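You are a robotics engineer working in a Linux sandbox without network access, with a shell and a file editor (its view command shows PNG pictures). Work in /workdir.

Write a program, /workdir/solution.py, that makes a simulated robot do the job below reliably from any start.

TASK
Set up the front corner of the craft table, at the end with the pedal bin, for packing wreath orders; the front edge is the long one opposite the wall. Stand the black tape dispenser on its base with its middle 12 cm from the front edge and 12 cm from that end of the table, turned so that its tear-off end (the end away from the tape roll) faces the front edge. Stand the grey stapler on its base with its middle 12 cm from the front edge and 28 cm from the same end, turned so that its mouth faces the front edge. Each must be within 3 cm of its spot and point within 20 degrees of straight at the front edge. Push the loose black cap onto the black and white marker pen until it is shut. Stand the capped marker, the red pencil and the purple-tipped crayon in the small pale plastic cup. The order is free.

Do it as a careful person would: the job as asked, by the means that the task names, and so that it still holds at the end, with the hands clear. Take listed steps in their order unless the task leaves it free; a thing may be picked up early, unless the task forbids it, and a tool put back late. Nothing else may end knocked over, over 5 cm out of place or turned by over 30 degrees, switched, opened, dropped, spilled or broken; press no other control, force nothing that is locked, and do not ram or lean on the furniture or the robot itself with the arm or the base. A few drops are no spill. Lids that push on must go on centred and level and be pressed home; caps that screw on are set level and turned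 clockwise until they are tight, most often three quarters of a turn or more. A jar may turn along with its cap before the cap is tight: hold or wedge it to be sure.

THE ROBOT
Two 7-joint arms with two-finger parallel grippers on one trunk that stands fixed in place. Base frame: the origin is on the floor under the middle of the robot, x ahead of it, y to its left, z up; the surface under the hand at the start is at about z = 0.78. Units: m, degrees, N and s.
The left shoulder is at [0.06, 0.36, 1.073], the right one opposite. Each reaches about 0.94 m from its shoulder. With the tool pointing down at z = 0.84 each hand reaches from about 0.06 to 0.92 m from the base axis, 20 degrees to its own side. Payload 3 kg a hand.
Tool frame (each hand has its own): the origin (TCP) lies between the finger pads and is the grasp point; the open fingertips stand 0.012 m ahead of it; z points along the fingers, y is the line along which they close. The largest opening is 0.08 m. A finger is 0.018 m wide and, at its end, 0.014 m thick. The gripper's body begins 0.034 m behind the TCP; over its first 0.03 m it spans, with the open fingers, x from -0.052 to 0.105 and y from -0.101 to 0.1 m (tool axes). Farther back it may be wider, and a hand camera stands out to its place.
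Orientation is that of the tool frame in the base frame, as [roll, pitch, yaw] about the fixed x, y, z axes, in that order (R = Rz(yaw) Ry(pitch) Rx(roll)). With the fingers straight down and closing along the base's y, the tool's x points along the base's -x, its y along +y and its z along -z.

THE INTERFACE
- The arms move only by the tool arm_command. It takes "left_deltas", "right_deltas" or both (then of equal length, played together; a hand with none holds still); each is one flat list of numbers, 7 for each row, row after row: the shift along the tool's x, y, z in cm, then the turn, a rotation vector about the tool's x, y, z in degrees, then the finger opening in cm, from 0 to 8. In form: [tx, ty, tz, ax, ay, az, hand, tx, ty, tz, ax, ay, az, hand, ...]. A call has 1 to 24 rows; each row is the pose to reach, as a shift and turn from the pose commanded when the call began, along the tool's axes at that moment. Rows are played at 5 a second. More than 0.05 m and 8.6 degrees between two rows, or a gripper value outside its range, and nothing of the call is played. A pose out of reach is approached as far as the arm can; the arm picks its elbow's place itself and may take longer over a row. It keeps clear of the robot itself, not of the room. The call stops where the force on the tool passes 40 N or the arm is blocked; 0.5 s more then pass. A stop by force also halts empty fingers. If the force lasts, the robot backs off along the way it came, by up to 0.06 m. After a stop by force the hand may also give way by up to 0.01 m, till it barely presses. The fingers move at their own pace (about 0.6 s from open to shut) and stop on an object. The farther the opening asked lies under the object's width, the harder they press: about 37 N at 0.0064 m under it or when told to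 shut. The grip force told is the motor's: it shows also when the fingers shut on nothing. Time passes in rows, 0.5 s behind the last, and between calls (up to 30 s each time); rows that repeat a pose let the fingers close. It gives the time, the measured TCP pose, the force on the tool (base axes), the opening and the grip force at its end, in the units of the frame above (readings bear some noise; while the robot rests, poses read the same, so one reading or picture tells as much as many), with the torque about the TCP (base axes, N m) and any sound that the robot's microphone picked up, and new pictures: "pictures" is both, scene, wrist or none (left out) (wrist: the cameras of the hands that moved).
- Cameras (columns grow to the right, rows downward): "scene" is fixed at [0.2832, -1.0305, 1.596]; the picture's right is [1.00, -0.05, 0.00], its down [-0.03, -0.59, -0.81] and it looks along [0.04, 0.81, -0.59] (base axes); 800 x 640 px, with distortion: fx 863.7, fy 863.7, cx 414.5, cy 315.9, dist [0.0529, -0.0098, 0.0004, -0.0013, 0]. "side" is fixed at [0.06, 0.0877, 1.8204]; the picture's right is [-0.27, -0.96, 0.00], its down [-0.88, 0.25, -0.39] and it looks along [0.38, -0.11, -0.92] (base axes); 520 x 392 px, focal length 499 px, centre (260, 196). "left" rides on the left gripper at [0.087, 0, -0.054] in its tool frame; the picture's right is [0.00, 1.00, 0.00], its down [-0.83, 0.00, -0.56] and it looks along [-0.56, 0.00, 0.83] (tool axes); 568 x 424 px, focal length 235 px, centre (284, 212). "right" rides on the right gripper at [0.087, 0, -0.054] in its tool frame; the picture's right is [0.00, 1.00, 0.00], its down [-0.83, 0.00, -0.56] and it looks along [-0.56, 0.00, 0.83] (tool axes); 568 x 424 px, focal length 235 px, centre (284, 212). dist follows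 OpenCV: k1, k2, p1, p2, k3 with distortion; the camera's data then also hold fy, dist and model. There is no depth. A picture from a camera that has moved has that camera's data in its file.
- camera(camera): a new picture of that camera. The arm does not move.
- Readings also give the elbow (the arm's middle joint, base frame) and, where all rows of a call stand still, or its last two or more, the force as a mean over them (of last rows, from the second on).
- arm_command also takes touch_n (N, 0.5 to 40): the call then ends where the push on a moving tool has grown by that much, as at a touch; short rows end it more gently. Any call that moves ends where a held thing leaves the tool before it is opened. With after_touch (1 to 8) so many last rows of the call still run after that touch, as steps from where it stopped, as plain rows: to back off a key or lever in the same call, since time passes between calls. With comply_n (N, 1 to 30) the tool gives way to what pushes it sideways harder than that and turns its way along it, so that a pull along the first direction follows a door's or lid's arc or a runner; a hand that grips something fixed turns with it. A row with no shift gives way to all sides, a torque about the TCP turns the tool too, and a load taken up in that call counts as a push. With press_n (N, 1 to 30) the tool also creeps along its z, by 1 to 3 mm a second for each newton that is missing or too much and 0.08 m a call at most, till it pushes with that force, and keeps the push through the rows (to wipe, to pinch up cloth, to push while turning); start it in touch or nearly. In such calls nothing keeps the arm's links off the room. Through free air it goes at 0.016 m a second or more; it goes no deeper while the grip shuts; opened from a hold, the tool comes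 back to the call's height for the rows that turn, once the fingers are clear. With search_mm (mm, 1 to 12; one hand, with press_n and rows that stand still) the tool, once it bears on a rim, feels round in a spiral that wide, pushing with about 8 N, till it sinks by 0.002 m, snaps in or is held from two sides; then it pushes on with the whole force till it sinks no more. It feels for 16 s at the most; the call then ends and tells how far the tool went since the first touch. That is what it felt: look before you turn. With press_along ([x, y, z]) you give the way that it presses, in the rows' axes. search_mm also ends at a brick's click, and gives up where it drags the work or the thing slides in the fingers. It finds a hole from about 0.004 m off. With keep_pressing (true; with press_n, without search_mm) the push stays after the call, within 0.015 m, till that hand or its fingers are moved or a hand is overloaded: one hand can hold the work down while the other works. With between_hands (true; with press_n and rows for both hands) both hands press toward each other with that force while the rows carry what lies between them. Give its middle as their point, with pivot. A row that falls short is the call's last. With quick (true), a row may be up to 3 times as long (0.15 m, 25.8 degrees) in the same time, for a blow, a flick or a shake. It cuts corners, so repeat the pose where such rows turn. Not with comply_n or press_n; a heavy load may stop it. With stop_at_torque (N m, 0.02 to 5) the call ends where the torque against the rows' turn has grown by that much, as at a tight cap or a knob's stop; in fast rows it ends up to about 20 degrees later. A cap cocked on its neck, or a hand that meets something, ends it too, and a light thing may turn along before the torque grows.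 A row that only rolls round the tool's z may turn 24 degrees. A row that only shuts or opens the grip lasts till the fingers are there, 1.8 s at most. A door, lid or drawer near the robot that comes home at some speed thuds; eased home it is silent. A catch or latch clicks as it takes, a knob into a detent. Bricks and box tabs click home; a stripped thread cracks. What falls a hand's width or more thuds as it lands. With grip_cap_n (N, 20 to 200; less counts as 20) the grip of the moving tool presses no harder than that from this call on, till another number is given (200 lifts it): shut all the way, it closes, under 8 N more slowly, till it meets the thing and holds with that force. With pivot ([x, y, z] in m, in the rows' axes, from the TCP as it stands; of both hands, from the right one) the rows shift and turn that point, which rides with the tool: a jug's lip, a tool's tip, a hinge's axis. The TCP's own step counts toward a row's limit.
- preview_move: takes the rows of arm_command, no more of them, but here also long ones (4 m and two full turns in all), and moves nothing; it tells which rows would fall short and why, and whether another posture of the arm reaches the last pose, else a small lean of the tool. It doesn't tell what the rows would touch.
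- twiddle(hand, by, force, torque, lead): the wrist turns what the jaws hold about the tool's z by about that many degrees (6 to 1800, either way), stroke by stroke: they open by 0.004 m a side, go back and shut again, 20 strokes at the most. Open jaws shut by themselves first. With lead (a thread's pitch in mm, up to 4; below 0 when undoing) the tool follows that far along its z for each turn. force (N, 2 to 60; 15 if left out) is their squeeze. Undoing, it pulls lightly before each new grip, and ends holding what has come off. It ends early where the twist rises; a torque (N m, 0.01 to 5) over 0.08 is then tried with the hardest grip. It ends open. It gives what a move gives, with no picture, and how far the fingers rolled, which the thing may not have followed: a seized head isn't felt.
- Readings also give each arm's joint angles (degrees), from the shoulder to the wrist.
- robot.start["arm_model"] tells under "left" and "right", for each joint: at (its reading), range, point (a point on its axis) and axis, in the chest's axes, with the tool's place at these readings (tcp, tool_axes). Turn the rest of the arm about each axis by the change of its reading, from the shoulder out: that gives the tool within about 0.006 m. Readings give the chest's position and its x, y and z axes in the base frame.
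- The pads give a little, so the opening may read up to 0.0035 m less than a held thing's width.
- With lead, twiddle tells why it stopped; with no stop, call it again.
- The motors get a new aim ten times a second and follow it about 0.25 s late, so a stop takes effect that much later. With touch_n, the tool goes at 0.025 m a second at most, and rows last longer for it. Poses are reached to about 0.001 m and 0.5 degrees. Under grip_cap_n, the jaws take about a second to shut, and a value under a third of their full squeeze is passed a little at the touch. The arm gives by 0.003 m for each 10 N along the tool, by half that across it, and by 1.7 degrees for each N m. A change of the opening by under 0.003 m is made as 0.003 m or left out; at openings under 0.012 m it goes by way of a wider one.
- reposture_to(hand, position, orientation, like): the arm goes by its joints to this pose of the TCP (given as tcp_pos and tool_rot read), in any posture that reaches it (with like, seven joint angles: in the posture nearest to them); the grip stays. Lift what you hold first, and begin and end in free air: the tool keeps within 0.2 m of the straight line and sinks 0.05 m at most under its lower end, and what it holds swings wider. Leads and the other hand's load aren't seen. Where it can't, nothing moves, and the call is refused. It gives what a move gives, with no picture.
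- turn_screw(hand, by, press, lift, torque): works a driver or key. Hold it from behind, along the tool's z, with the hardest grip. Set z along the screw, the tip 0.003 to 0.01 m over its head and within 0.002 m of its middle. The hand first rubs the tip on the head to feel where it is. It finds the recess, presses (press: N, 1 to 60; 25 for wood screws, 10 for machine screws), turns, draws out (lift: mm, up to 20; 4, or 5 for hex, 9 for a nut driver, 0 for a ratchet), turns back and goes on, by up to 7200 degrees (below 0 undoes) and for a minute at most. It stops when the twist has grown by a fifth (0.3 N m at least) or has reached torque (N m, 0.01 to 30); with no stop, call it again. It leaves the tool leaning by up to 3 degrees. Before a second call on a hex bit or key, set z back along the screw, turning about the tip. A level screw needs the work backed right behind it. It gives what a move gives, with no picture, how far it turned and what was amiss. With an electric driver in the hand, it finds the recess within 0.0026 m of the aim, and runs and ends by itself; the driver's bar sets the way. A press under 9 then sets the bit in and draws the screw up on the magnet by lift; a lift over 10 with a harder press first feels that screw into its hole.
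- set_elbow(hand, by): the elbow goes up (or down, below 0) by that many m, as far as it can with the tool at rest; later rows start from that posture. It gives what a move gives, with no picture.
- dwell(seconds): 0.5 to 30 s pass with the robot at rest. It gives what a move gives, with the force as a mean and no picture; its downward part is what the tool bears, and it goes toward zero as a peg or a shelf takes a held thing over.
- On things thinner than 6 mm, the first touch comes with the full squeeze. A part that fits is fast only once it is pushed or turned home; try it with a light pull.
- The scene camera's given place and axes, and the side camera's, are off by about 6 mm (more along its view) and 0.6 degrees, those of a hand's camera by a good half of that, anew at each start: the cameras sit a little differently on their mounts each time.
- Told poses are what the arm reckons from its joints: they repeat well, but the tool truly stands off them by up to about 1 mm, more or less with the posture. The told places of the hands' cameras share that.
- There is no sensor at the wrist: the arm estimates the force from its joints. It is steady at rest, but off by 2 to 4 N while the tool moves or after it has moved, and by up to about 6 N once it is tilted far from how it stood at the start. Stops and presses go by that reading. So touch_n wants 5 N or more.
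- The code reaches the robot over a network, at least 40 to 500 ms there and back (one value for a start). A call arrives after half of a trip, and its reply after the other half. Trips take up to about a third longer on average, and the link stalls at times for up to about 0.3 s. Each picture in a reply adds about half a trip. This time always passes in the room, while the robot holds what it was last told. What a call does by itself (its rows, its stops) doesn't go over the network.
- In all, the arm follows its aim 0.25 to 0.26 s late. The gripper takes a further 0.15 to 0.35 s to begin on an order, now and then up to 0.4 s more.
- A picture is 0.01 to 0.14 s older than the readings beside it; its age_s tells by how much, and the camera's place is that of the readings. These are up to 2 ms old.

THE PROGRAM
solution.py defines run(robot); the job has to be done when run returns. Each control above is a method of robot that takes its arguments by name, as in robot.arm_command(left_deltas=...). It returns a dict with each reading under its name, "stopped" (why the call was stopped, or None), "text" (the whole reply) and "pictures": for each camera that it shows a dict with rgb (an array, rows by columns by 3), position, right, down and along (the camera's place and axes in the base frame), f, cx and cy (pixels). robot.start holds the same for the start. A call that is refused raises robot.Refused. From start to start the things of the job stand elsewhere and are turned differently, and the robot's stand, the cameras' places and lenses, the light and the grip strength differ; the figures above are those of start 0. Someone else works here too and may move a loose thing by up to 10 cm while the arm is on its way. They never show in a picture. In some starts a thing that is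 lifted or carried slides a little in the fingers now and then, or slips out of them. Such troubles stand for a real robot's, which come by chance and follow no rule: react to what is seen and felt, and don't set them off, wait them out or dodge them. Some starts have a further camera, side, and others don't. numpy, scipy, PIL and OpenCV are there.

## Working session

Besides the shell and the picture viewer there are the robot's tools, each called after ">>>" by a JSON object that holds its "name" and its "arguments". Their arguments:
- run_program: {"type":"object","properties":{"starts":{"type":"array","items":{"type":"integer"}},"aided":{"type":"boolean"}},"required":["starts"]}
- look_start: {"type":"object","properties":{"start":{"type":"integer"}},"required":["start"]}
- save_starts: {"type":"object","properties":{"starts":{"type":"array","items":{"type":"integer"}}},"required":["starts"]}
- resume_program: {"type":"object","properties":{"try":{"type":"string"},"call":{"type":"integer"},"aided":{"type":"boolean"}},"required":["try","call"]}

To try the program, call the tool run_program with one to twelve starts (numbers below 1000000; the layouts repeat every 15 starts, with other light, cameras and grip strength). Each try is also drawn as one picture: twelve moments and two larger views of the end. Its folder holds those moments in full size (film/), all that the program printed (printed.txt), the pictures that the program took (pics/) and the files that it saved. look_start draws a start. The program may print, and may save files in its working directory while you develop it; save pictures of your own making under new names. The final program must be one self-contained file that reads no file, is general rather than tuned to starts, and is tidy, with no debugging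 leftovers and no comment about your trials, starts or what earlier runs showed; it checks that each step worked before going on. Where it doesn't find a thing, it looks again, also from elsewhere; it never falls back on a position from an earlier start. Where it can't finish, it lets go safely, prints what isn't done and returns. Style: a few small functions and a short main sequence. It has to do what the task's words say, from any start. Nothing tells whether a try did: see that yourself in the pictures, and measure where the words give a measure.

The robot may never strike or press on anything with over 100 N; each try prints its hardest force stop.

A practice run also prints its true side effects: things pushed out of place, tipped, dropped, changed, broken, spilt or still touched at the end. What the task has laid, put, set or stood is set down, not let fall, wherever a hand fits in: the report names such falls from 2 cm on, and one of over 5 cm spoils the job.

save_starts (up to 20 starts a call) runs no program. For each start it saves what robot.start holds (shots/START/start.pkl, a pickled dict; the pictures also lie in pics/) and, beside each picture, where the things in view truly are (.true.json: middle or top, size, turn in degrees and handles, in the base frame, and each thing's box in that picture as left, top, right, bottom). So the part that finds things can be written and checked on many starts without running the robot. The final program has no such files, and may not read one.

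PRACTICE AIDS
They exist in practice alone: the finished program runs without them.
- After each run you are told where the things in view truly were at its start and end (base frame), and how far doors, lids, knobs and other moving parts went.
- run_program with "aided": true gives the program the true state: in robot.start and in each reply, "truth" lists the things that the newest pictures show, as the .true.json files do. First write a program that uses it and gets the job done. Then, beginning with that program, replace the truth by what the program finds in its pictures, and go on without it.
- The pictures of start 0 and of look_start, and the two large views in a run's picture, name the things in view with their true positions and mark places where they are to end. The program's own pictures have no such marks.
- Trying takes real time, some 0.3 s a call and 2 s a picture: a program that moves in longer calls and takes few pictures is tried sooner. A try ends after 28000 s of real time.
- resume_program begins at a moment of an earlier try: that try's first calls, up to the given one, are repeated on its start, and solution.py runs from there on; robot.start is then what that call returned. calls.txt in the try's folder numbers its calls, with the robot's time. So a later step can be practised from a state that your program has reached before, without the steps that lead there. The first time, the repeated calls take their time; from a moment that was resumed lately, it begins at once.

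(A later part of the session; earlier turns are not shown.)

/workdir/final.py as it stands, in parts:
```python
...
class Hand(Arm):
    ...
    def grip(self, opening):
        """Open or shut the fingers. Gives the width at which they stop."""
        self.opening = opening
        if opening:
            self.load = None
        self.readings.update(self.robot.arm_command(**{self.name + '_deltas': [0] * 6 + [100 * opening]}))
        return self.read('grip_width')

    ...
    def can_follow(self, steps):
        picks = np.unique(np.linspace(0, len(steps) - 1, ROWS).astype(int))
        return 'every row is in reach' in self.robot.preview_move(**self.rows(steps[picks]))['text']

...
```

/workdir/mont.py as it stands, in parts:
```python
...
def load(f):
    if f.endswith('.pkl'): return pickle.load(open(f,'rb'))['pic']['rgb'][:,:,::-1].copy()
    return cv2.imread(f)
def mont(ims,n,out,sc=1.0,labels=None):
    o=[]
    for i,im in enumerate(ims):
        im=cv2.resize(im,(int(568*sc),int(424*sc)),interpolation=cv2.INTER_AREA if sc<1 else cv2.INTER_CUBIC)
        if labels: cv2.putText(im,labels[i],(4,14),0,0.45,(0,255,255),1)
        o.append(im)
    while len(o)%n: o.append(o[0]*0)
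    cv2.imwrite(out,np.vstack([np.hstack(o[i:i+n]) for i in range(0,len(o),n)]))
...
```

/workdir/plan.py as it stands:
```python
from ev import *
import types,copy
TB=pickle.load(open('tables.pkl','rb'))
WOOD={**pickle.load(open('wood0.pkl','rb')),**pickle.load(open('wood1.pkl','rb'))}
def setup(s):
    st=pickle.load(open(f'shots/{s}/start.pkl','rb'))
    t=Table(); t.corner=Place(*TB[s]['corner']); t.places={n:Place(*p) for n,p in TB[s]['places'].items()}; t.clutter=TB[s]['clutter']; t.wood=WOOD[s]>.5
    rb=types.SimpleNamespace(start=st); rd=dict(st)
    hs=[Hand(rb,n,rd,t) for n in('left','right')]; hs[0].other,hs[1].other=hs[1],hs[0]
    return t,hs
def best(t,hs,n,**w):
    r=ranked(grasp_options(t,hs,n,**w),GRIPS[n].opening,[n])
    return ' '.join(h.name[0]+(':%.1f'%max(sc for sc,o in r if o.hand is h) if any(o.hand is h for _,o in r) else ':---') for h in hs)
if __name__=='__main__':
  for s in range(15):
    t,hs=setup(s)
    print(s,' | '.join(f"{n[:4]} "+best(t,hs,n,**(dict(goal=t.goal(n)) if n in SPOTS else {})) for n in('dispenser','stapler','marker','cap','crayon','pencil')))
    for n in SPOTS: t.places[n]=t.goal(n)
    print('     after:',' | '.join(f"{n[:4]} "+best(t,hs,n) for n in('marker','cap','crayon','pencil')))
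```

View /workdir/v/a.png

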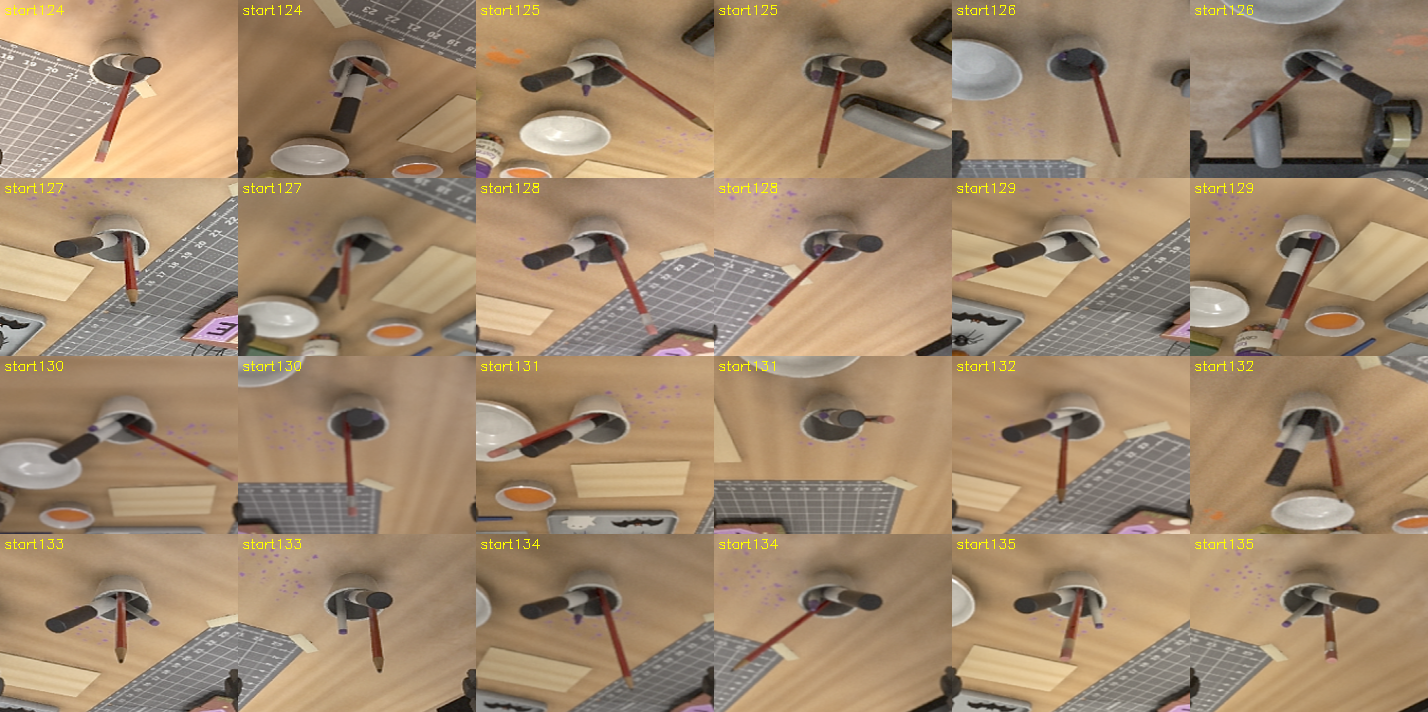

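>>> {"name": "run_program", "arguments": {"starts": [136,137,138,139,140,141,142,143,144,145,146,147]}}

```text
start 136: the program ran to its end; ended at 725 s after 286 calls; force stops 1, the hardest at 40 N; side effects: none; picture: runs/050_start136/film.png
truly, at the start (base frame, m): marker pen middle [0.491, 0.04, 0.789], turned 0.0 degrees; glue stick cup middle [0.638, 0.129, 0.81], turned 17.0 degrees; pencil middle [0.27, 0.147, 0.784], turned -77.0 degrees; crayon middle [0.493, 0.408, 0.784], turned 68.0 degrees; tape dispenser middle [0.43, 0.15, 0.816], turned -120.0 degrees; craft table right corner top [0.38, -0.06, 0.78], turned -90.0 degrees; stapler middle [0.369, 0.475, 0.796], turned -90.0 degrees; stapler arm middle [0.369, 0.474, 0.821], turned to -0.0 degrees (shut 0.0, open 9.0); bead jar lid middle [0.765, -0.105, 0.859], turned -90.0 degrees; sponge middle [0.68, -0.19, 0.796]; small bowl middle [0.66, -0.03, 0.801], turned -90.0 degrees; bead jar middle [0.765, -0.105, 0.821], turned -90.0 degrees; marker pen cap middle [0.49, -0.16, 0.802], turned -90.0 degrees; brush water jar middle [0.82, -0.21, 0.822], turned -90.0 degrees; paint dish middle [0.835, -0.01, 0.793], turned -90.0 degrees; welcome sign middle [0.763, 0.622, 0.801], turned -84.0 degrees
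truly, at the end (base frame, m): marker pen middle [0.638, 0.114, 0.84], turned -178.0 degrees; glue stick cup middle [0.638, 0.128, 0.81], turned 17.0 degrees; pencil middle [0.617, 0.151, 0.858], turned -70.0 degrees; crayon middle [0.651, 0.122, 0.83], turned 10.0 degrees; tape dispenser middle [0.368, -0.159, 0.816], turned 0.0 degrees; craft table right corner top [0.38, -0.06, 0.78], turned -90.0 degrees; stapler middle [0.37, 0.001, 0.796], turned 0.0 degrees
truly, parts that move: stapler arm turns from 0 (shut) to 9 (open) degrees: -0 at the start, -0 to -0 on the way, -0 at the end
Setback: the fingers missed the pencil
Done: the capped marker is in its place.
Done: the dispenser is in its place.
Done: the stapler is in its place.
Done: the crayon is in its place.
Done: the pencil is in its place.

start 137: the program ran to its end; ended at 642 s after 323 calls; force stops 0; side effects: none; picture: runs/050_start137/film.png
truly, at the start (base frame, m): marker pen middle [0.541, -0.06, 0.789], turned 0.0 degrees; glue stick cup middle [0.635, 0.009, 0.81], turned -163.0 degrees; pencil middle [0.35, 0.03, 0.784], turned -90.0 degrees; crayon middle [0.386, 0.391, 0.784], turned -78.0 degrees; tape dispenser middle [0.499, 0.117, 0.816], turned -120.0 degrees; craft table right corner top [0.43, -0.16, 0.78], turned -90.0 degrees; stapler middle [0.347, 0.24, 0.796], turned -90.0 degrees; marker pen cap middle [0.54, -0.26, 0.802], turned -90.0 degrees; stapler arm middle [0.347, 0.239, 0.821], turned to -0.0 degrees (shut 0.0, open 9.0); small bowl middle [0.71, -0.13, 0.801], turned -90.0 degrees; sponge middle [0.73, -0.29, 0.796]; bead jar lid middle [0.815, -0.205, 0.859], turned -90.0 degrees
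truly, at the end (base frame, m): marker pen middle [0.637, -0.002, 0.84], turned -176.0 degrees; glue stick cup middle [0.64, 0.012, 0.81], turned -162.0 degrees; pencil middle [0.667, 0.026, 0.859], turned -131.0 degrees; crayon middle [0.643, 0.029, 0.828], turned 137.0 degrees; tape dispenser middle [0.419, -0.261, 0.816], turned 0.0 degrees; craft table right corner top [0.43, -0.16, 0.78], turned -90.0 degrees; stapler middle [0.417, -0.099, 0.796], turned 0.0 degrees
truly, parts that move: stapler arm turns from 0 (shut) to 9 (open) degrees: -0 at the start, -0 to 0.2 on the way, -0 at the end
Setback: the dispenser slipped out of the fingers
Setback: the fingers missed the dispenser
Done: the capped marker is in its place.
Done: the dispenser is in its place.
Done: the stapler is in its place.
Done: the crayon is in its place.
Done: the pencil is in its place.

start 138: the program ran to its end; ended at 567 s after 280 calls; force stops 0; side effects: none; picture: runs/050_start138/film.png
truly, at the start (base frame, m): marker pen middle [0.541, -0.01, 0.789], turned 0.0 degrees; glue stick cup middle [0.672, 0.069, 0.81], turned -140.0 degrees; pencil middle [0.349, 0.113, 0.784], turned -110.0 degrees; crayon middle [0.431, 0.39, 0.784], turned 10.0 degrees; tape dispenser middle [0.48, 0.1, 0.816], turned -120.0 degrees; craft table right corner top [0.43, -0.11, 0.78], turned -90.0 degrees; stapler middle [0.521, 0.448, 0.796], turned -90.0 degrees; bead jar lid middle [0.815, -0.155, 0.859], turned -90.0 degrees; marker pen cap middle [0.54, -0.21, 0.802], turned -90.0 degrees; small bowl middle [0.71, -0.08, 0.801], turned -90.0 degrees; sponge middle [0.73, -0.24, 0.796]; bead jar middle [0.815, -0.155, 0.821], turned -90.0 degrees; stapler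 arm middle [0.521, 0.446, 0.821], turned to -0.0 degrees (shut 0.0, open 9.0); brush water jar middle [0.87, -0.26, 0.822], turned -90.0 degrees; paint dish middle [0.885, -0.06, 0.793], turned -90.0 degrees; plywood plaque middle [0.85, 0.08, 0.783], turned -86.0 degrees
truly, at the end (base frame, m): marker pen middle [0.676, 0.053, 0.84], turned -177.0 degrees; glue stick cup middle [0.675, 0.068, 0.81], turned -140.0 degrees; pencil middle [0.664, 0.04, 0.858], turned 90.0 degrees; crayon middle [0.691, 0.066, 0.83], turned -83.0 degrees; tape dispenser middle [0.419, -0.211, 0.816], turned 0.0 degrees; craft table right corner top [0.43, -0.11, 0.78], turned -90.0 degrees; stapler middle [0.42, -0.05, 0.796], turned 0.0 degrees
truly, parts that move: stapler arm turns from 0 (shut) to 9 (open) degrees: -0 at the start, -0 to -0 on the way, -0 at the end
Setback: the dispenser slipped out of the fingers
Done: the capped marker is in its place.
Done: the dispenser is in its place.
Done: the stapler is in its place.
Done: the crayon is in its place.
Done: the pencil is in its place.

start 139: the program ran to its end; ended at 609 s after 293 calls; force stops 0; side effects: none; picture: runs/050_start139/film.png
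truly, at the start (base frame, m): marker pen middle [0.441, 0.04, 0.789], turned 0.0 degrees; glue stick cup middle [0.55, 0.216, 0.81], turned -112.0 degrees; pencil middle [0.265, 0.185, 0.784], turned 85.0 degrees; crayon middle [0.404, 0.482, 0.784], turned -20.0 degrees; tape dispenser middle [0.38, 0.15, 0.816], turned -120.0 degrees; craft table right corner top [0.33, -0.06, 0.78], turned -90.0 degrees; stapler middle [0.395, 0.347, 0.796], turned -90.0 degrees; bead jar lid middle [0.715, -0.105, 0.859], turned -90.0 degrees; stapler arm middle [0.395, 0.346, 0.821], turned to -0.0 degrees (shut 0.0, open 9.0); bead jar middle [0.715, -0.105, 0.821], turned -90.0 degrees; small bowl middle [0.61, -0.03, 0.801], turned -90.0 degrees; sponge middle [0.63, -0.19, 0.796]; brush water jar middle [0.77, -0.21, 0.822], turned -90.0 degrees; paint dish middle [0.785, -0.01, 0.793], turned -90.0 degrees; marker pen cap middle [0.44, -0.16, 0.802], turned -90.0 degrees; plywood plaque middle [0.75, 0.13, 0.783], turned -86.0 degrees
truly, at the end (base frame, m): marker pen middle [0.554, 0.202, 0.841], turned 177.0 degrees; glue stick cup middle [0.549, 0.216, 0.81], turned -112.0 degrees; pencil middle [0.532, 0.221, 0.87], turned 119.0 degrees; crayon middle [0.541, 0.208, 0.823], turned 94.0 degrees; tape dispenser middle [0.318, -0.159, 0.816], turned 0.0 degrees; craft table right corner top [0.33, -0.06, 0.78], turned -90.0 degrees; stapler middle [0.32, 0.002, 0.796], turned 0.0 degrees
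truly, parts that move: stapler arm turns from 0 (shut) to 9 (open) degrees: -0 at the start, -0 to 0.1 on the way, -0 at the end
Setback: the fingers missed the crayon
Done: the capped marker is in its place.
Done: the dispenser is in its place.
Done: the stapler is in its place.
Done: the crayon is in its place.
Done: the pencil is in its place.

start 140: the program ran to its end; ended at 490 s after 238 calls; force stops 0; side effects: none; picture: runs/050_start140/film.png
truly, at the start (base frame, m): marker pen middle [0.441, 0.04, 0.789], turned 0.0 degrees; glue stick cup middle [0.453, -0.076, 0.81], turned 33.0 degrees; pencil middle [0.22, 0.184, 0.784], turned -75.0 degrees; crayon middle [0.433, 0.403, 0.784], turned 153.0 degrees; tape dispenser middle [0.38, 0.15, 0.816], turned -120.0 degrees; craft table right corner top [0.33, -0.06, 0.78], turned -90.0 degrees; stapler middle [0.357, 0.319, 0.796], turned -90.0 degrees; stapler arm middle [0.357, 0.318, 0.821], turned to -0.0 degrees (shut 0.0, open 9.0); bead jar lid middle [0.715, -0.105, 0.859], turned -90.0 degrees; marker pen cap middle [0.44, -0.16, 0.802], turned -90.0 degrees; small bowl middle [0.61, -0.03, 0.801], turned -90.0 degrees; sponge middle [0.63, -0.19, 0.796]; bead jar middle [0.715, -0.105, 0.821], turned -90.0 degrees; brush water jar middle [0.77, -0.21, 0.822], turned -90.0 degrees; plywood plaque middle [0.75, 0.13, 0.783], turned -86.0 degrees
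truly, at the end (base frame, m): marker pen middle [0.452, -0.091, 0.84], turned -177.0 degrees; glue stick cup middle [0.453, -0.076, 0.81], turned 33.0 degrees; pencil middle [0.451, -0.045, 0.86], turned 116.0 degrees; crayon middle [0.437, -0.073, 0.83], turned -118.0 degrees; tape dispenser middle [0.318, -0.159, 0.816], turned 0.0 degrees; craft table right corner top [0.33, -0.06, 0.78], turned -90.0 degrees; stapler middle [0.317, 0.001, 0.796], turned 0.0 degrees
truly, parts that move: stapler arm turns from 0 (shut) to 9 (open) degrees: -0 at the start, -0 to -0 on the way, -0 at the end
Done: the capped marker is in its place.
Done: the dispenser is in its place.
Done: the stapler is in its place.
Done: the crayon is in its place.
Done: the pencil is in its place.

start 141: the program ran to its end; ended at 508 s after 238 calls; force stops 0; side effects: none; picture: runs/050_start141/film.png
truly, at the start (base frame, m): marker pen middle [0.491, -0.11, 0.789], turned 0.0 degrees; glue stick cup middle [0.551, -0.204, 0.81], turned 113.0 degrees; pencil middle [0.304, 0.159, 0.784], turned -94.0 degrees; crayon middle [0.405, 0.322, 0.784], turned 92.0 degrees; tape dispenser middle [0.43, 0.0, 0.816], turned -120.0 degrees; craft table right corner top [0.38, -0.21, 0.78], turned -90.0 degrees; stapler middle [0.302, 0.341, 0.796], turned -90.0 degrees; bead jar lid middle [0.765, -0.255, 0.859], turned -90.0 degrees; small bowl middle [0.66, -0.18, 0.801], turned -90.0 degrees; sponge middle [0.68, -0.34, 0.796]; bead jar middle [0.765, -0.255, 0.821], turned -90.0 degrees; marker pen cap middle [0.49, -0.31, 0.802], turned -90.0 degrees; brush water jar middle [0.82, -0.36, 0.822], turned -90.0 degrees; paint dish middle [0.835, -0.16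, 0.793], turned -90.0 degrees; welcome sign middle [0.763, 0.472, 0.801], turned -84.0 degrees; plywood plaque middle [0.8, -0.02, 0.783], turned -86.0 degrees
truly, at the end (base frame, m): marker pen middle [0.551, -0.22, 0.84], turned -166.0 degrees; glue stick cup middle [0.552, -0.205, 0.81], turned 112.0 degrees; pencil middle [0.569, -0.21, 0.87], turned 103.0 degrees; crayon middle [0.561, -0.203, 0.829], turned 14.0 degrees; tape dispenser middle [0.369, -0.309, 0.816], turned 0.0 degrees; craft table right corner top [0.38, -0.21, 0.78], turned -90.0 degrees; stapler middle [0.366, -0.149, 0.796], turned 0.0 degrees; marker pen cap middle [0.551, -0.245, 0.887], turned -25.0 degrees
truly, parts that move: stapler arm turns from 0 (shut) to 9 (open) degrees: -0 at the start, -0 to 0.1 on the way, -0 at the end
Done: the capped marker is in its place.
Done: the dispenser is in its place.
Done: the stapler is in its place.
Done: the crayon is in its place.
Done: the pencil is in its place.

start 142: the program ran to its end; ended at 466 s after 235 calls; force stops 0; side effects: none; picture: runs/050_start142/film.png
truly, at the start (base frame, m): marker pen middle [0.541, -0.01, 0.789], turned 0.0 degrees; glue stick cup middle [0.714, 0.135, 0.81], turned -107.0 degrees; pencil middle [0.384, 0.138, 0.784], turned 97.0 degrees; crayon middle [0.402, 0.281, 0.784], turned -20.0 degrees; tape dispenser middle [0.519, 0.145, 0.816], turned -120.0 degrees; craft table right corner top [0.43, -0.11, 0.78], turned -90.0 degrees; stapler middle [0.371, 0.441, 0.796], turned -90.0 degrees; marker pen cap middle [0.54, -0.21, 0.802], turned -90.0 degrees; small bowl middle [0.71, -0.08, 0.801], turned -90.0 degrees; stapler arm middle [0.371, 0.44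, 0.821], turned to -0.0 degrees (shut 0.0, open 9.0); bead jar lid middle [0.815, -0.155, 0.859], turned -90.0 degrees; sponge middle [0.73, -0.24, 0.796]; bead jar middle [0.815, -0.155, 0.821], turned -90.0 degrees
truly, at the end (base frame, m): marker pen middle [0.713, 0.124, 0.841], turned 167.0 degrees; glue stick cup middle [0.716, 0.138, 0.81], turned -112.0 degrees; pencil middle [0.732, 0.152, 0.865], turned 9.0 degrees; crayon middle [0.721, 0.156, 0.829], turned 15.0 degrees; tape dispenser middle [0.419, -0.21, 0.816], turned 0.0 degrees; craft table right corner top [0.43, -0.11, 0.78], turned -90.0 degrees; stapler middle [0.422, -0.051, 0.796], turned 0.0 degrees
truly, parts that move: stapler arm turns from 0 (shut) to 9 (open) degrees: -0 at the start, -0 to 0.1 on the way, -0 at the end
Done: the capped marker is in its place.
Done: the dispenser is in its place.
Done: the stapler is in its place.
Done: the crayon is in its place.
Done: the pencil is in its place.

start 143: the program ran to its end; ended at 520 s after 239 calls; force stops 1, the hardest at 40 N; side effects: none; picture: runs/050_start143/film.png
truly, at the start (base frame, m): marker pen middle [0.491, 0.04, 0.789], turned 0.0 degrees; glue stick cup middle [0.555, 0.159, 0.81], turned -15.0 degrees; pencil middle [0.262, 0.139, 0.784], turned 88.0 degrees; crayon middle [0.408, 0.375, 0.784], turned 132.0 degrees; tape dispenser middle [0.43, 0.15, 0.816], turned -120.0 degrees; craft table right corner top [0.38, -0.06, 0.78], turned -90.0 degrees; stapler middle [0.5, 0.491, 0.796], turned -90.0 degrees; bead jar lid middle [0.765, -0.105, 0.859], turned -90.0 degrees; sponge middle [0.68, -0.19, 0.796]; marker pen cap middle [0.49, -0.16, 0.802], turned -90.0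 degrees; small bowl middle [0.66, -0.03, 0.801], turned -90.0 degrees; bead jar middle [0.765, -0.105, 0.821], turned -90.0 degrees; stapler arm middle [0.5, 0.489, 0.821], turned to -0.0 degrees (shut 0.0, open 9.0); brush water jar middle [0.82, -0.21, 0.822], turned -90.0 degrees; paint dish middle [0.835, -0.01, 0.793], turned -90.0 degrees; plywood plaque middle [0.8, 0.13, 0.783], turned -86.0 degrees
truly, at the end (base frame, m): marker pen middle [0.555, 0.144, 0.84], turned -163.0 degrees; glue stick cup middle [0.555, 0.159, 0.81], turned -15.0 degrees; pencil middle [0.542, 0.135, 0.866], turned 99.0 degrees; crayon middle [0.552, 0.177, 0.827], turned -144.0 degrees; tape dispenser middle [0.369, -0.162, 0.816], turned 0.0 degrees; craft table right corner top [0.38, -0.06, 0.78], turned -90.0 degrees; stapler middle [0.37, -0.001, 0.796], turned 0.0 degrees
truly, parts that move: stapler arm turns from 0 (shut) to 9 (open) degrees: -0 at the start, -0 to 0.5 on the way, -0 at the end
Done: the capped marker is in its place.
Done: the dispenser is in its place.
Done: the stapler is in its place.
Done: the crayon is in its place.
Done: the pencil is in its place.

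start 144: the program ran to its end; ended at 496 s after 236 calls; force stops 0; side effects: none; picture: runs/050_start144/film.png
truly, at the start (base frame, m): marker pen middle [0.541, -0.16, 0.789], turned 0.0 degrees; glue stick cup middle [0.747, -0.042, 0.81], turned 21.0 degrees; pencil middle [0.327, -0.015, 0.784], turned -84.0 degrees; crayon middle [0.468, 0.269, 0.784], turned -57.0 degrees; tape dispenser middle [0.492, 0.017, 0.816], turned -120.0 degrees; craft table right corner top [0.43, -0.26, 0.78], turned -90.0 degrees; stapler middle [0.313, 0.257, 0.796], turned -90.0 degrees; marker pen cap middle [0.54, -0.36, 0.802], turned -90.0 degrees; stapler arm middle [0.313, 0.256, 0.821], turned to -0.0 degrees (shut 0.0, open 9.0); small bowl middle [0.71, -0.23, 0.801], turned -90.0 degrees; sponge middle [0.73, -0.39, 0.796]; bead jar lid middle [0.815, -0.305, 0.859], turned -90.0 degrees; bead jar middle [0.815, -0.305, 0.821], turned -90.0 degrees
truly, at the end (base frame, m): marker pen middle [0.748, -0.055, 0.84], turned -178.0 degrees; glue stick cup middle [0.746, -0.04, 0.81], turned 19.0 degrees; pencil middle [0.735, -0.068, 0.864], turned 88.0 degrees; crayon middle [0.74, -0.025, 0.826], turned -134.0 degrees; tape dispenser middle [0.415, -0.357, 0.816], turned 0.0 degrees; craft table right corner top [0.43, -0.26, 0.78], turned -90.0 degrees; stapler middle [0.415, -0.196, 0.796], turned 0.0 degrees
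truly, parts that move: stapler arm turns from 0 (shut) to 9 (open) degrees: -0 at the start, -0 to 0.2 on the way, -0 at the end
Done: the capped marker is in its place.
Done: the dispenser is in its place.
Done: the stapler is in its place.
Done: the crayon is in its place.
Done: the pencil is in its place.

start 145: the program ran to its end; ended at 562 s after 279 calls; force stops 0; side effects: none; picture: runs/050_start145/film.png
truly, at the start (base frame, m): marker pen middle [0.541, -0.16, 0.789], turned 0.0 degrees; glue stick cup middle [0.614, -0.125, 0.81], turned 6.0 degrees; pencil middle [0.35, -0.07, 0.784], turned -90.0 degrees; crayon middle [0.498, 0.365, 0.784], turned -7.0 degrees; tape dispenser middle [0.48, -0.05, 0.816], turned -120.0 degrees; craft table right corner top [0.43, -0.26, 0.78], turned -90.0 degrees; stapler middle [0.332, 0.241, 0.796], turned -90.0 degrees; marker pen cap middle [0.54, -0.36, 0.802], turned -90.0 degrees; stapler arm middle [0.332, 0.24, 0.821], turned to -0.0 degrees (shut 0.0, open 9.0); small bowl middle [0.71, -0.23, 0.801], turned -90.0 degrees; sponge middle [0.73, -0.39, 0.796]; bead jar lid middle [0.815, -0.305, 0.859], turned -90.0 degrees; bead jar middle [0.815, -0.305, 0.821], turned -90.0 degrees
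truly, at the end (base frame, m): marker pen middle [0.615, -0.141, 0.84], turned -166.0 degrees; glue stick cup middle [0.615, -0.126, 0.81], turned 5.0 degrees; pencil middle [0.605, -0.154, 0.861], turned 98.0 degrees; crayon middle [0.624, -0.116, 0.824], turned -76.0 degrees; tape dispenser middle [0.416, -0.357, 0.816], turned 0.0 degrees; craft table right corner top [0.43, -0.26, 0.78], turned -90.0 degrees; stapler middle [0.416, -0.196, 0.796], turned 0.0 degrees
truly, parts that move: stapler arm turns from 0 (shut) to 9 (open) degrees: -0 at the start, -0 to 0.3 on the way, -0 at the end
Setback: the pencil slipped out of the fingers
Done: the capped marker is in its place.
Done: the dispenser is in its place.
Done: the stapler is in its place.
Done: the crayon is in its place.
Done: the pencil is in its place.

start 146: the program ran to its end; ended at 492 s after 236 calls; force stops 0; side effects: none; picture: runs/050_start146/film.png
truly, at the start (base frame, m): marker pen middle [0.541, -0.16, 0.789], turned 0.0 degrees; glue stick cup middle [0.681, -0.112, 0.81], turned 1.0 degrees; pencil middle [0.366, -0.025, 0.784], turned -100.0 degrees; crayon middle [0.527, 0.296, 0.784], turned -35.0 degrees; tape dispenser middle [0.52, 0.0, 0.816], turned -120.0 degrees; craft table right corner top [0.43, -0.26, 0.78], turned -90.0 degrees; stapler middle [0.4, 0.309, 0.796], turned -90.0 degrees; marker pen cap middle [0.54, -0.36, 0.802], turned -90.0 degrees; sponge middle [0.73, -0.39, 0.796]; bead jar lid middle [0.815, -0.305, 0.859], turned -90.0 degrees; small bowl middle [0.71, -0.23, 0.801], turned -90.0 degrees; stapler arm middle [0.4, 0.308, 0.821], turned to -0.0 degrees (shut 0.0, open 9.0); bead jar middle [0.815, -0.305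, 0.821], turned -90.0 degrees; brush water jar middle [0.87, -0.41, 0.822], turned -90.0 degrees; plywood plaque middle [0.85, -0.07, 0.783], turned -86.0 degrees
truly, at the end (base frame, m): marker pen middle [0.68, -0.128, 0.84], turned 173.0 degrees; glue stick cup middle [0.682, -0.113, 0.81], turned 1.0 degrees; pencil middle [0.666, -0.138, 0.86], turned 81.0 degrees; crayon middle [0.691, -0.099, 0.826], turned -57.0 degrees; tape dispenser middle [0.417, -0.354, 0.816], turned 0.0 degrees; craft table right corner top [0.43, -0.26, 0.78], turned -90.0 degrees; stapler middle [0.418, -0.194, 0.796], turned 0.0 degrees
truly, parts that move: stapler arm turns from 0 (shut) to 9 (open) degrees: -0 at the start, -0 to 0.9 on the way, -0 at the end
Done: the capped marker is in its place.
Done: the dispenser is in its place.
Done: the stapler is in its place.
Done: the crayon is in its place.
Done: the pencil is in its place.

start 147: the program ran to its end; ended at 1176 s after 657 calls; force stops 0; side effects: none; picture: runs/050_start147/film.png
truly, at the start (base frame, m): marker pen middle [0.691, -0.11, 0.789], turned 0.0 degrees; glue stick cup middle [0.741, 0.017, 0.81], turned 101.0 degrees; pencil middle [0.468, 0.077, 0.784], turned 92.0 degrees; crayon middle [0.637, 0.186, 0.784], turned -40.0 degrees; tape dispenser middle [0.63, 0.0, 0.816], turned -120.0 degrees; craft table right corner top [0.58, -0.21, 0.78], turned -90.0 degrees; stapler middle [0.467, 0.327, 0.796], turned -90.0 degrees; stapler arm middle [0.467, 0.325, 0.821], turned to -0.0 degrees (shut 0.0, open 9.0); marker pen cap middle [0.69, -0.31, 0.802], turned -90.0 degrees; small bowl middle [0.86, -0.18, 0.801], turned -90.0 degrees
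truly, at the end (base frame, m): marker pen middle [0.55, 0.171, 0.789], turned 0.0 degrees; glue stick cup middle [0.741, 0.017, 0.81], turned 101.0 degrees; pencil middle [0.733, 0.026, 0.87], turned -31.0 degrees; crayon middle [0.745, 0.023, 0.822], turned -133.0 degrees; tape dispenser middle [0.63, 0.0, 0.816], turned -120.0 degrees; craft table right corner top [0.58, -0.21, 0.78], turned -90.0 degrees; stapler middle [0.573, -0.146, 0.796], turned 0.0 degrees
truly, parts that move: stapler arm turns from 0 (shut) to 9 (open) degrees: -0 at the start, -0 to 1.8 on the way, -0 at the end
Setback: the cap slipped out of the fingers
Setback: the fingers missed the dispenser
Setback: the fingers missed the dispenser
Setback: the fingers missed the dispenser
Setback: the cap is not to be seen
Setback: the cap is not to be seen
Setback: the fingers missed the dispenser
Setback: the fingers missed the dispenser
Setback: the cap is not to be seen
Setback: the cap is not to be seen
Setback: the fingers missed the dispenser
Setback: the fingers missed the dispenser
Not done: the capped marker is not in its place.
Not done: the dispenser is not in its place.
Done: the stapler is in its place.
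Done: the crayon is in its place.
Done: the pencil is in its place.
```

```bash
cd /workdir; ls runs/050_start147/pics | grep png | tr '\n' ' '; sed -n 1,135p runs/050_start147/calls.txt | tr '\n' ';' | sed 's/arm_command/A/g; s/preview_move/P/g; s/ s / /g'
```

```text
000_left.png 000_right.png 000_scene.png 000_side.png 006_left.png 009_left.png 013_left.png 019_right.png 022_right.png 026_right.png 051_left.png 068_right.png 089_left.png 095_left.png 098_left.png 101_left.png 107_right.png 110_right.png 114_right.png 117_right.png 120_right.png 129_right.png 143_left.png 146_left.png 149_left.png 155_right.png 158_right.png 161_right.png 165_right.png 170_right.png 182_left.png 186_left.png 189_left.png 194_right.png 197_right.png 201_right.png 206_right.png 212_right.png 224_left.png 227_left.png 230_left.png 236_right.png 239_right.png 242_right.png 247_right.png 253_left.png 266_left.png 271_left.png 275_left.png 282_left.png 289_left.png 296_left.png 302_left.png 307_left.png 310_left.png 313_left.png 318_right.png 321_right.png 325_right.png 328_right.png 335_left.png 341_left.png 344_left.png 347_left.png 352_right.png 355_right.png 358_right.png 362_right.png 369_left.png 372_left.png 380_right.png 390_left.png 393_left.png 396_left.png 402_right.png 405_right.png 408_right.png 411_right.png 418_left.png 422_left.png 429_right.png 439_left.png 443_left.png 446_left.png 451_right.png 454_right.png 457_right.png 460_right.png 467_left.png 473_left.png 476_left.png 479_left.png 484_right.png 487_right.png 490_right.png 493_right.png 501_left.png 506_left.png 509_left.png 512_left.png 517_right.png 520_right.png 523_right.png 527_right.png 534_left.png 537_left.png 544_right.png 556_left.png 559_left.png 562_left.png 567_right.png 570_right.png 573_right.png 576_right.png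 584_left.png 587_left.png 594_right.png 605_left.png 609_left.png 612_left.png 619_right.png 622_right.png 625_right.png 628_right.png 635_left.png 640_left.png 648_left.png 654_left.png 661_left.png 666_left.png 674_left.png 677_left.png 680_left.png 685_right.png 688_right.png 691_right.png 694_right.png 701_left.png 709_right.png 1 1.1 A;2 3.0 reposture_to;3 3.2 P;4 5.5 A;5 5.6 camera;6 5.9 P;7 8.2 A;8 8.4 camera;9 8.7 P;10 11.0 A;11 11.2 camera;12 12.7 A;13 15.5 reposture_to;14 15.7 P;15 18.6 A;16 18.8 camera;17 19.1 P;18 21.3 A;19 21.5 camera;20 21.8 P;21 24.1 A;22 24.3 camera;23 54.5 P;24 58.4 A;25 63.9 A;26 65.9 A;27 67.4 A;28 68.6 A;29 71.2 A;30 74.3 reposture_to;31 74.5 P;32 78.2 A;33 83.7 A;34 85.4 A;35 86.7 A;36 88.0 A;37 95.1 A;38 95.5 P;39 100.0 A;40 100.1 camera;41 101.8 A;42 107.3 A;43 109.0 A;44 110.8 A;45 111.0 P;46 111.2 P;47 116.7 A;48 118.8 A;49 120.3 A;50 122.7 reposture_to;51 122.8 P;52 125.3 A;53 125.5 camera;54 127.1 A;55 132.6 A;56 134.3 A;57 135.6 A;58 135.8 P;59 137.3 A;60 138.5 A;61 140.9 A;62 143.1 reposture_to;63 143.3 P;64 148.8 A;65 150.7 A;66 156.2 A;67 157.7 A;68 158.9 A;69 160.4 A;70 160.6 camera;71 162.9 A;72 165.3 reposture_to;73 165.5 P;74 168.2 A;75 168.3 camera;76 168.6 P;77 170.9 A;78 171.1 camera;79 171.4 P;80 173.7 A;81 173.9 camera;82 175.2 A;83 177.7 reposture_to;84 177.9 P;85 181.5 A;86 181.7 camera;87 182.0 P;88 184.3 A;89 184.5 camera;90 184.8 P;91 187.1 A;92 187.2 camera;93 191.0 P;94 193.7 A;95 193.9 camera;96 194.9 P;97 196.8 A;98 197.0 camera;99 198.6 A;100 204.1 A;101 205.8 A;102 207.6 A;103 211.0 P;104 215.2 A;105 215.4 camera;106 217.2 A;107 218.9 A;108 220.4 A;109 222.1 A;110 223.4 A;111 225.2 A;112 228.0 reposture_to;113 229.1 A;114 231.3 reposture_to;115 231.5 P;116 233.0 A;117 233.2 camera;118 233.5 P;119 235.8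 A;120 236.0 camera;121 236.3 P;122 238.7 A;123 238.9 camera;124 240.2 A;125 243.0 reposture_to;126 243.2 P;127 245.8 A;128 246.0 camera;129 246.3 P;130 248.6 A;131 248.8 camera;132 249.1 P;133 251.3 A;134 251.6 camera;135 257.2 P;
```

View /workdir/runs/050_start147/film.png

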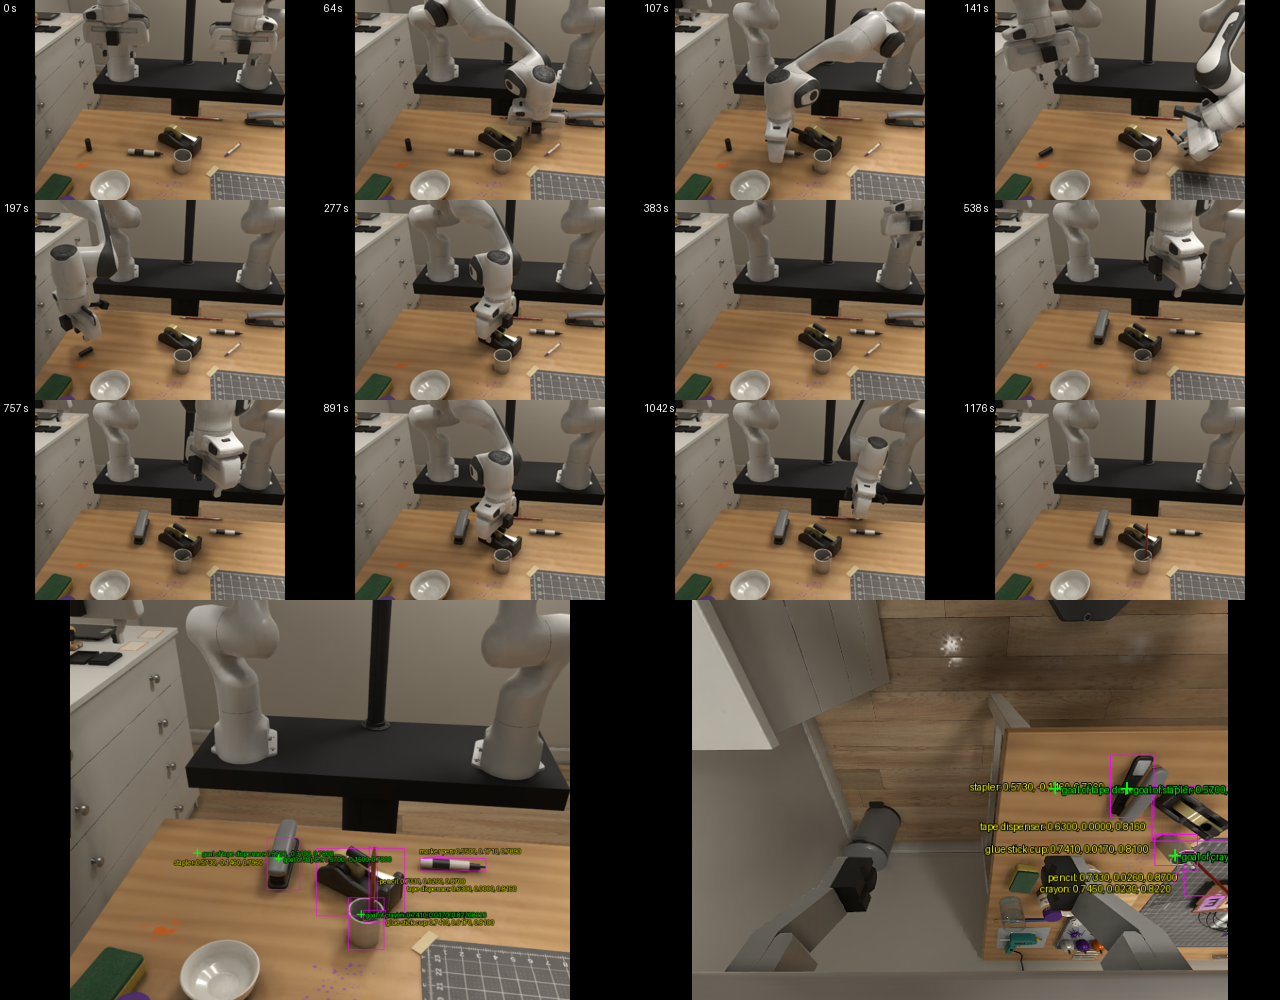

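```bash
cd /workdir; ls runs/050_start147/film; cat > t10.py <<'E'
import cv2,numpy as np,glob
from mont import mont
d='runs/050_start147/'
fs=[d+'pics/'+n+'.png' for n in '117_right 120_right 129_right 146_left 155_right 165_right 170_right 206_right'.split()]
ims=[cv2.imread(f) for f in fs]
mont(ims,3,'v/a.png',1,[f.split('/')[-1] for f in fs])
E
python3 t10.py; cat mont.py
```

```text
00_0s.png
01_64s.png
02_107s.png
03_141s.png
04_197s.png
05_277s.png
06_383s.png
07_538s.png
08_757s.png
09_891s.png
10_1042s.png
11_1176s.png
import sys,pickle,cv2,numpy as np,os
def load(f):
    if f.endswith('.pkl'): return pickle.load(open(f,'rb'))['pic']['rgb'][:,:,::-1].copy()
    return cv2.imread(f)
def mont(ims,n,out,sc=1.0,labels=None):
    o=[]
    for i,im in enumerate(ims):
        im=cv2.resize(im,(int(568*sc),int(424*sc)),interpolation=cv2.INTER_AREA if sc<1 else cv2.INTER_CUBIC)
        if labels: cv2.putText(im,labels[i],(4,14),0,0.45,(0,255,255),1)
        o.append(im)
    while len(o)%n: o.append(o[0]*0)
    cv2.imwrite(out,np.vstack([np.hstack(o[i:i+n]) for i in range(0,len(o),n)]))
if __name__=='__main__':
    fs=sys.argv[3:]
    mont([(255*(load(f)/255.)**0.8).astype(np.uint8) for f in fs],int(sys.argv[1]),'v/a.png',float(sys.argv[2]),[os.path.basename(f) for f in fs])
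```

View /workdir/v/a.png

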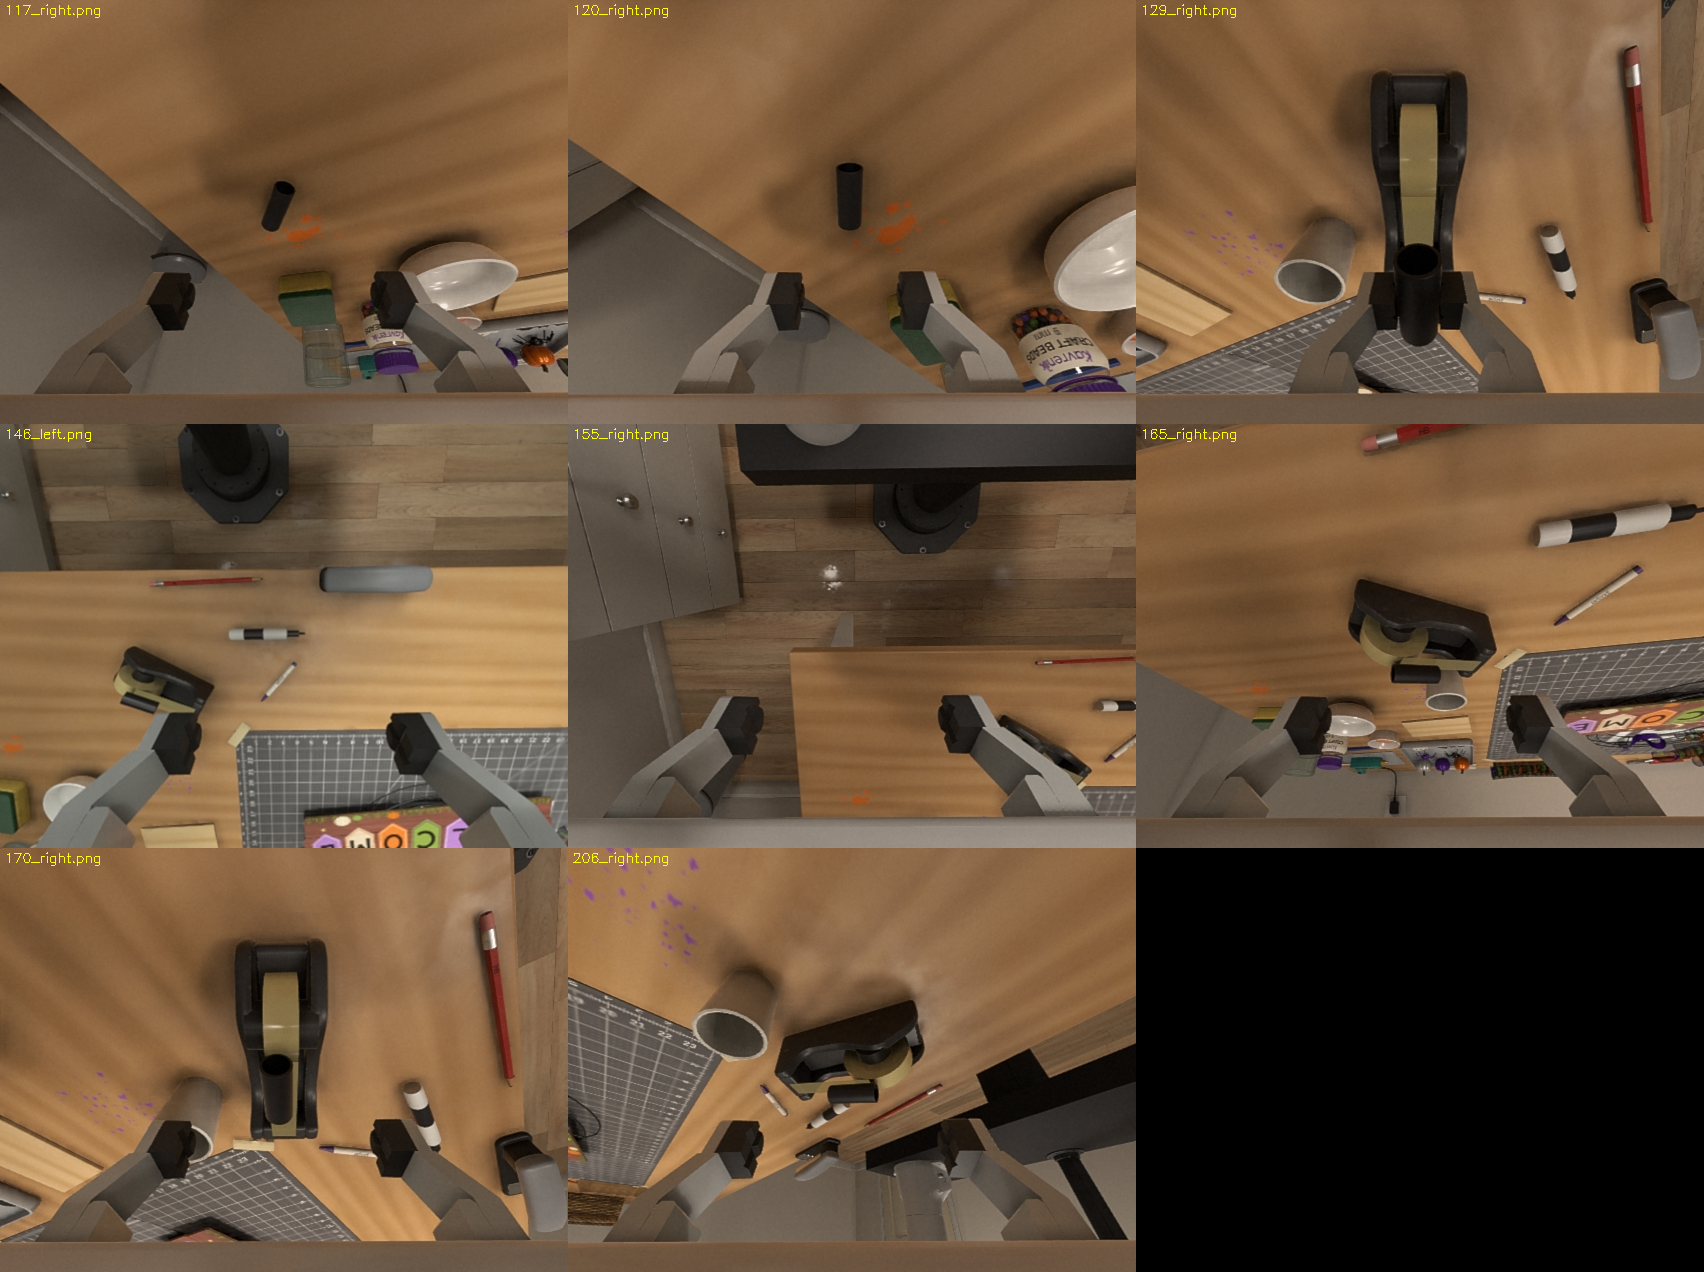

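```bash
cd /workdir; export OMP_NUM_THREADS=1; cat ev.py | head -30; cat runs/050_start147/pics/120_right.json; cat > t11.py <<'E'
from mock import *
import json
d='runs/050_start147/pics/'
def pic(n):
    j=json.load(open(d+n+'.json')); 
    return j
print(pic('120_right').keys())
E
python3 t11.py
```

```text
import numpy as np, cv2, pickle, json, glob, sys, time, collections
from scipy.spatial.transform import Rotation
for f in sorted(glob.glob('src/*.py')): exec(open(f).read())
from stats import NAMES, tplace
def tool(d,h): return np.array(d[h+'_tcp_pos']), Rotation.from_euler('xyz',d[h+'_tool_rot'],degrees=True).as_matrix()
def mkview(d,h,pic,off=np.zeros(3)):
    p,R=tool(d,h)
    return View(pic,R@off).screened([p+q@R.T for q in fingers(d[h+'_grip_width'])+[PALM]])
def overlay(im,v,shape,place,col=(0,255,0)):
    for _,P in shape: cv2.polylines(im,[cv2.convexHull((v.project(placed(P,place))*16).astype(np.int32))],True,col,1,cv2.LINE_AA,4)
def big(pic): return cv2.resize((255*(pic['rgb'][:,:,::-1]/255.)**0.75).astype(np.uint8),None,fx=2,fy=2,interpolation=cv2.INTER_CUBIC)
np.set_printoptions(precision=3,suppress=True,linewidth=200)

def survey_data(s):
    fs=sorted(glob.glob(f'runs/00[89]_start{s}/0*.pkl')); D=[pickle.load(open(f,'rb')) for f in fs]
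    sh={h:camera_shift([d['pic'] for d in D if d['cam']==h],0.08) for h in('left','right')}
    T={t['name']:t for d in D for t in d['truth']}
    return D,sh,[mkview(d,d['cam'],d['pic'],sh[d['cam']]) for d in D],T
{"position": [0.6442, -0.2586, 0.9266], "right": [0.6214, 0.7835, 0.0023], "down": [0.6482, -0.5158, 0.5601], "along": [0.44, -0.3467, -0.8284], "f": 234.8, "cx": 284.0, "cy": 212.0, "age_s": 0.048}dict_keys(['position', 'right', 'down', 'along', 'f', 'cx', 'cy', 'age_s'])
```

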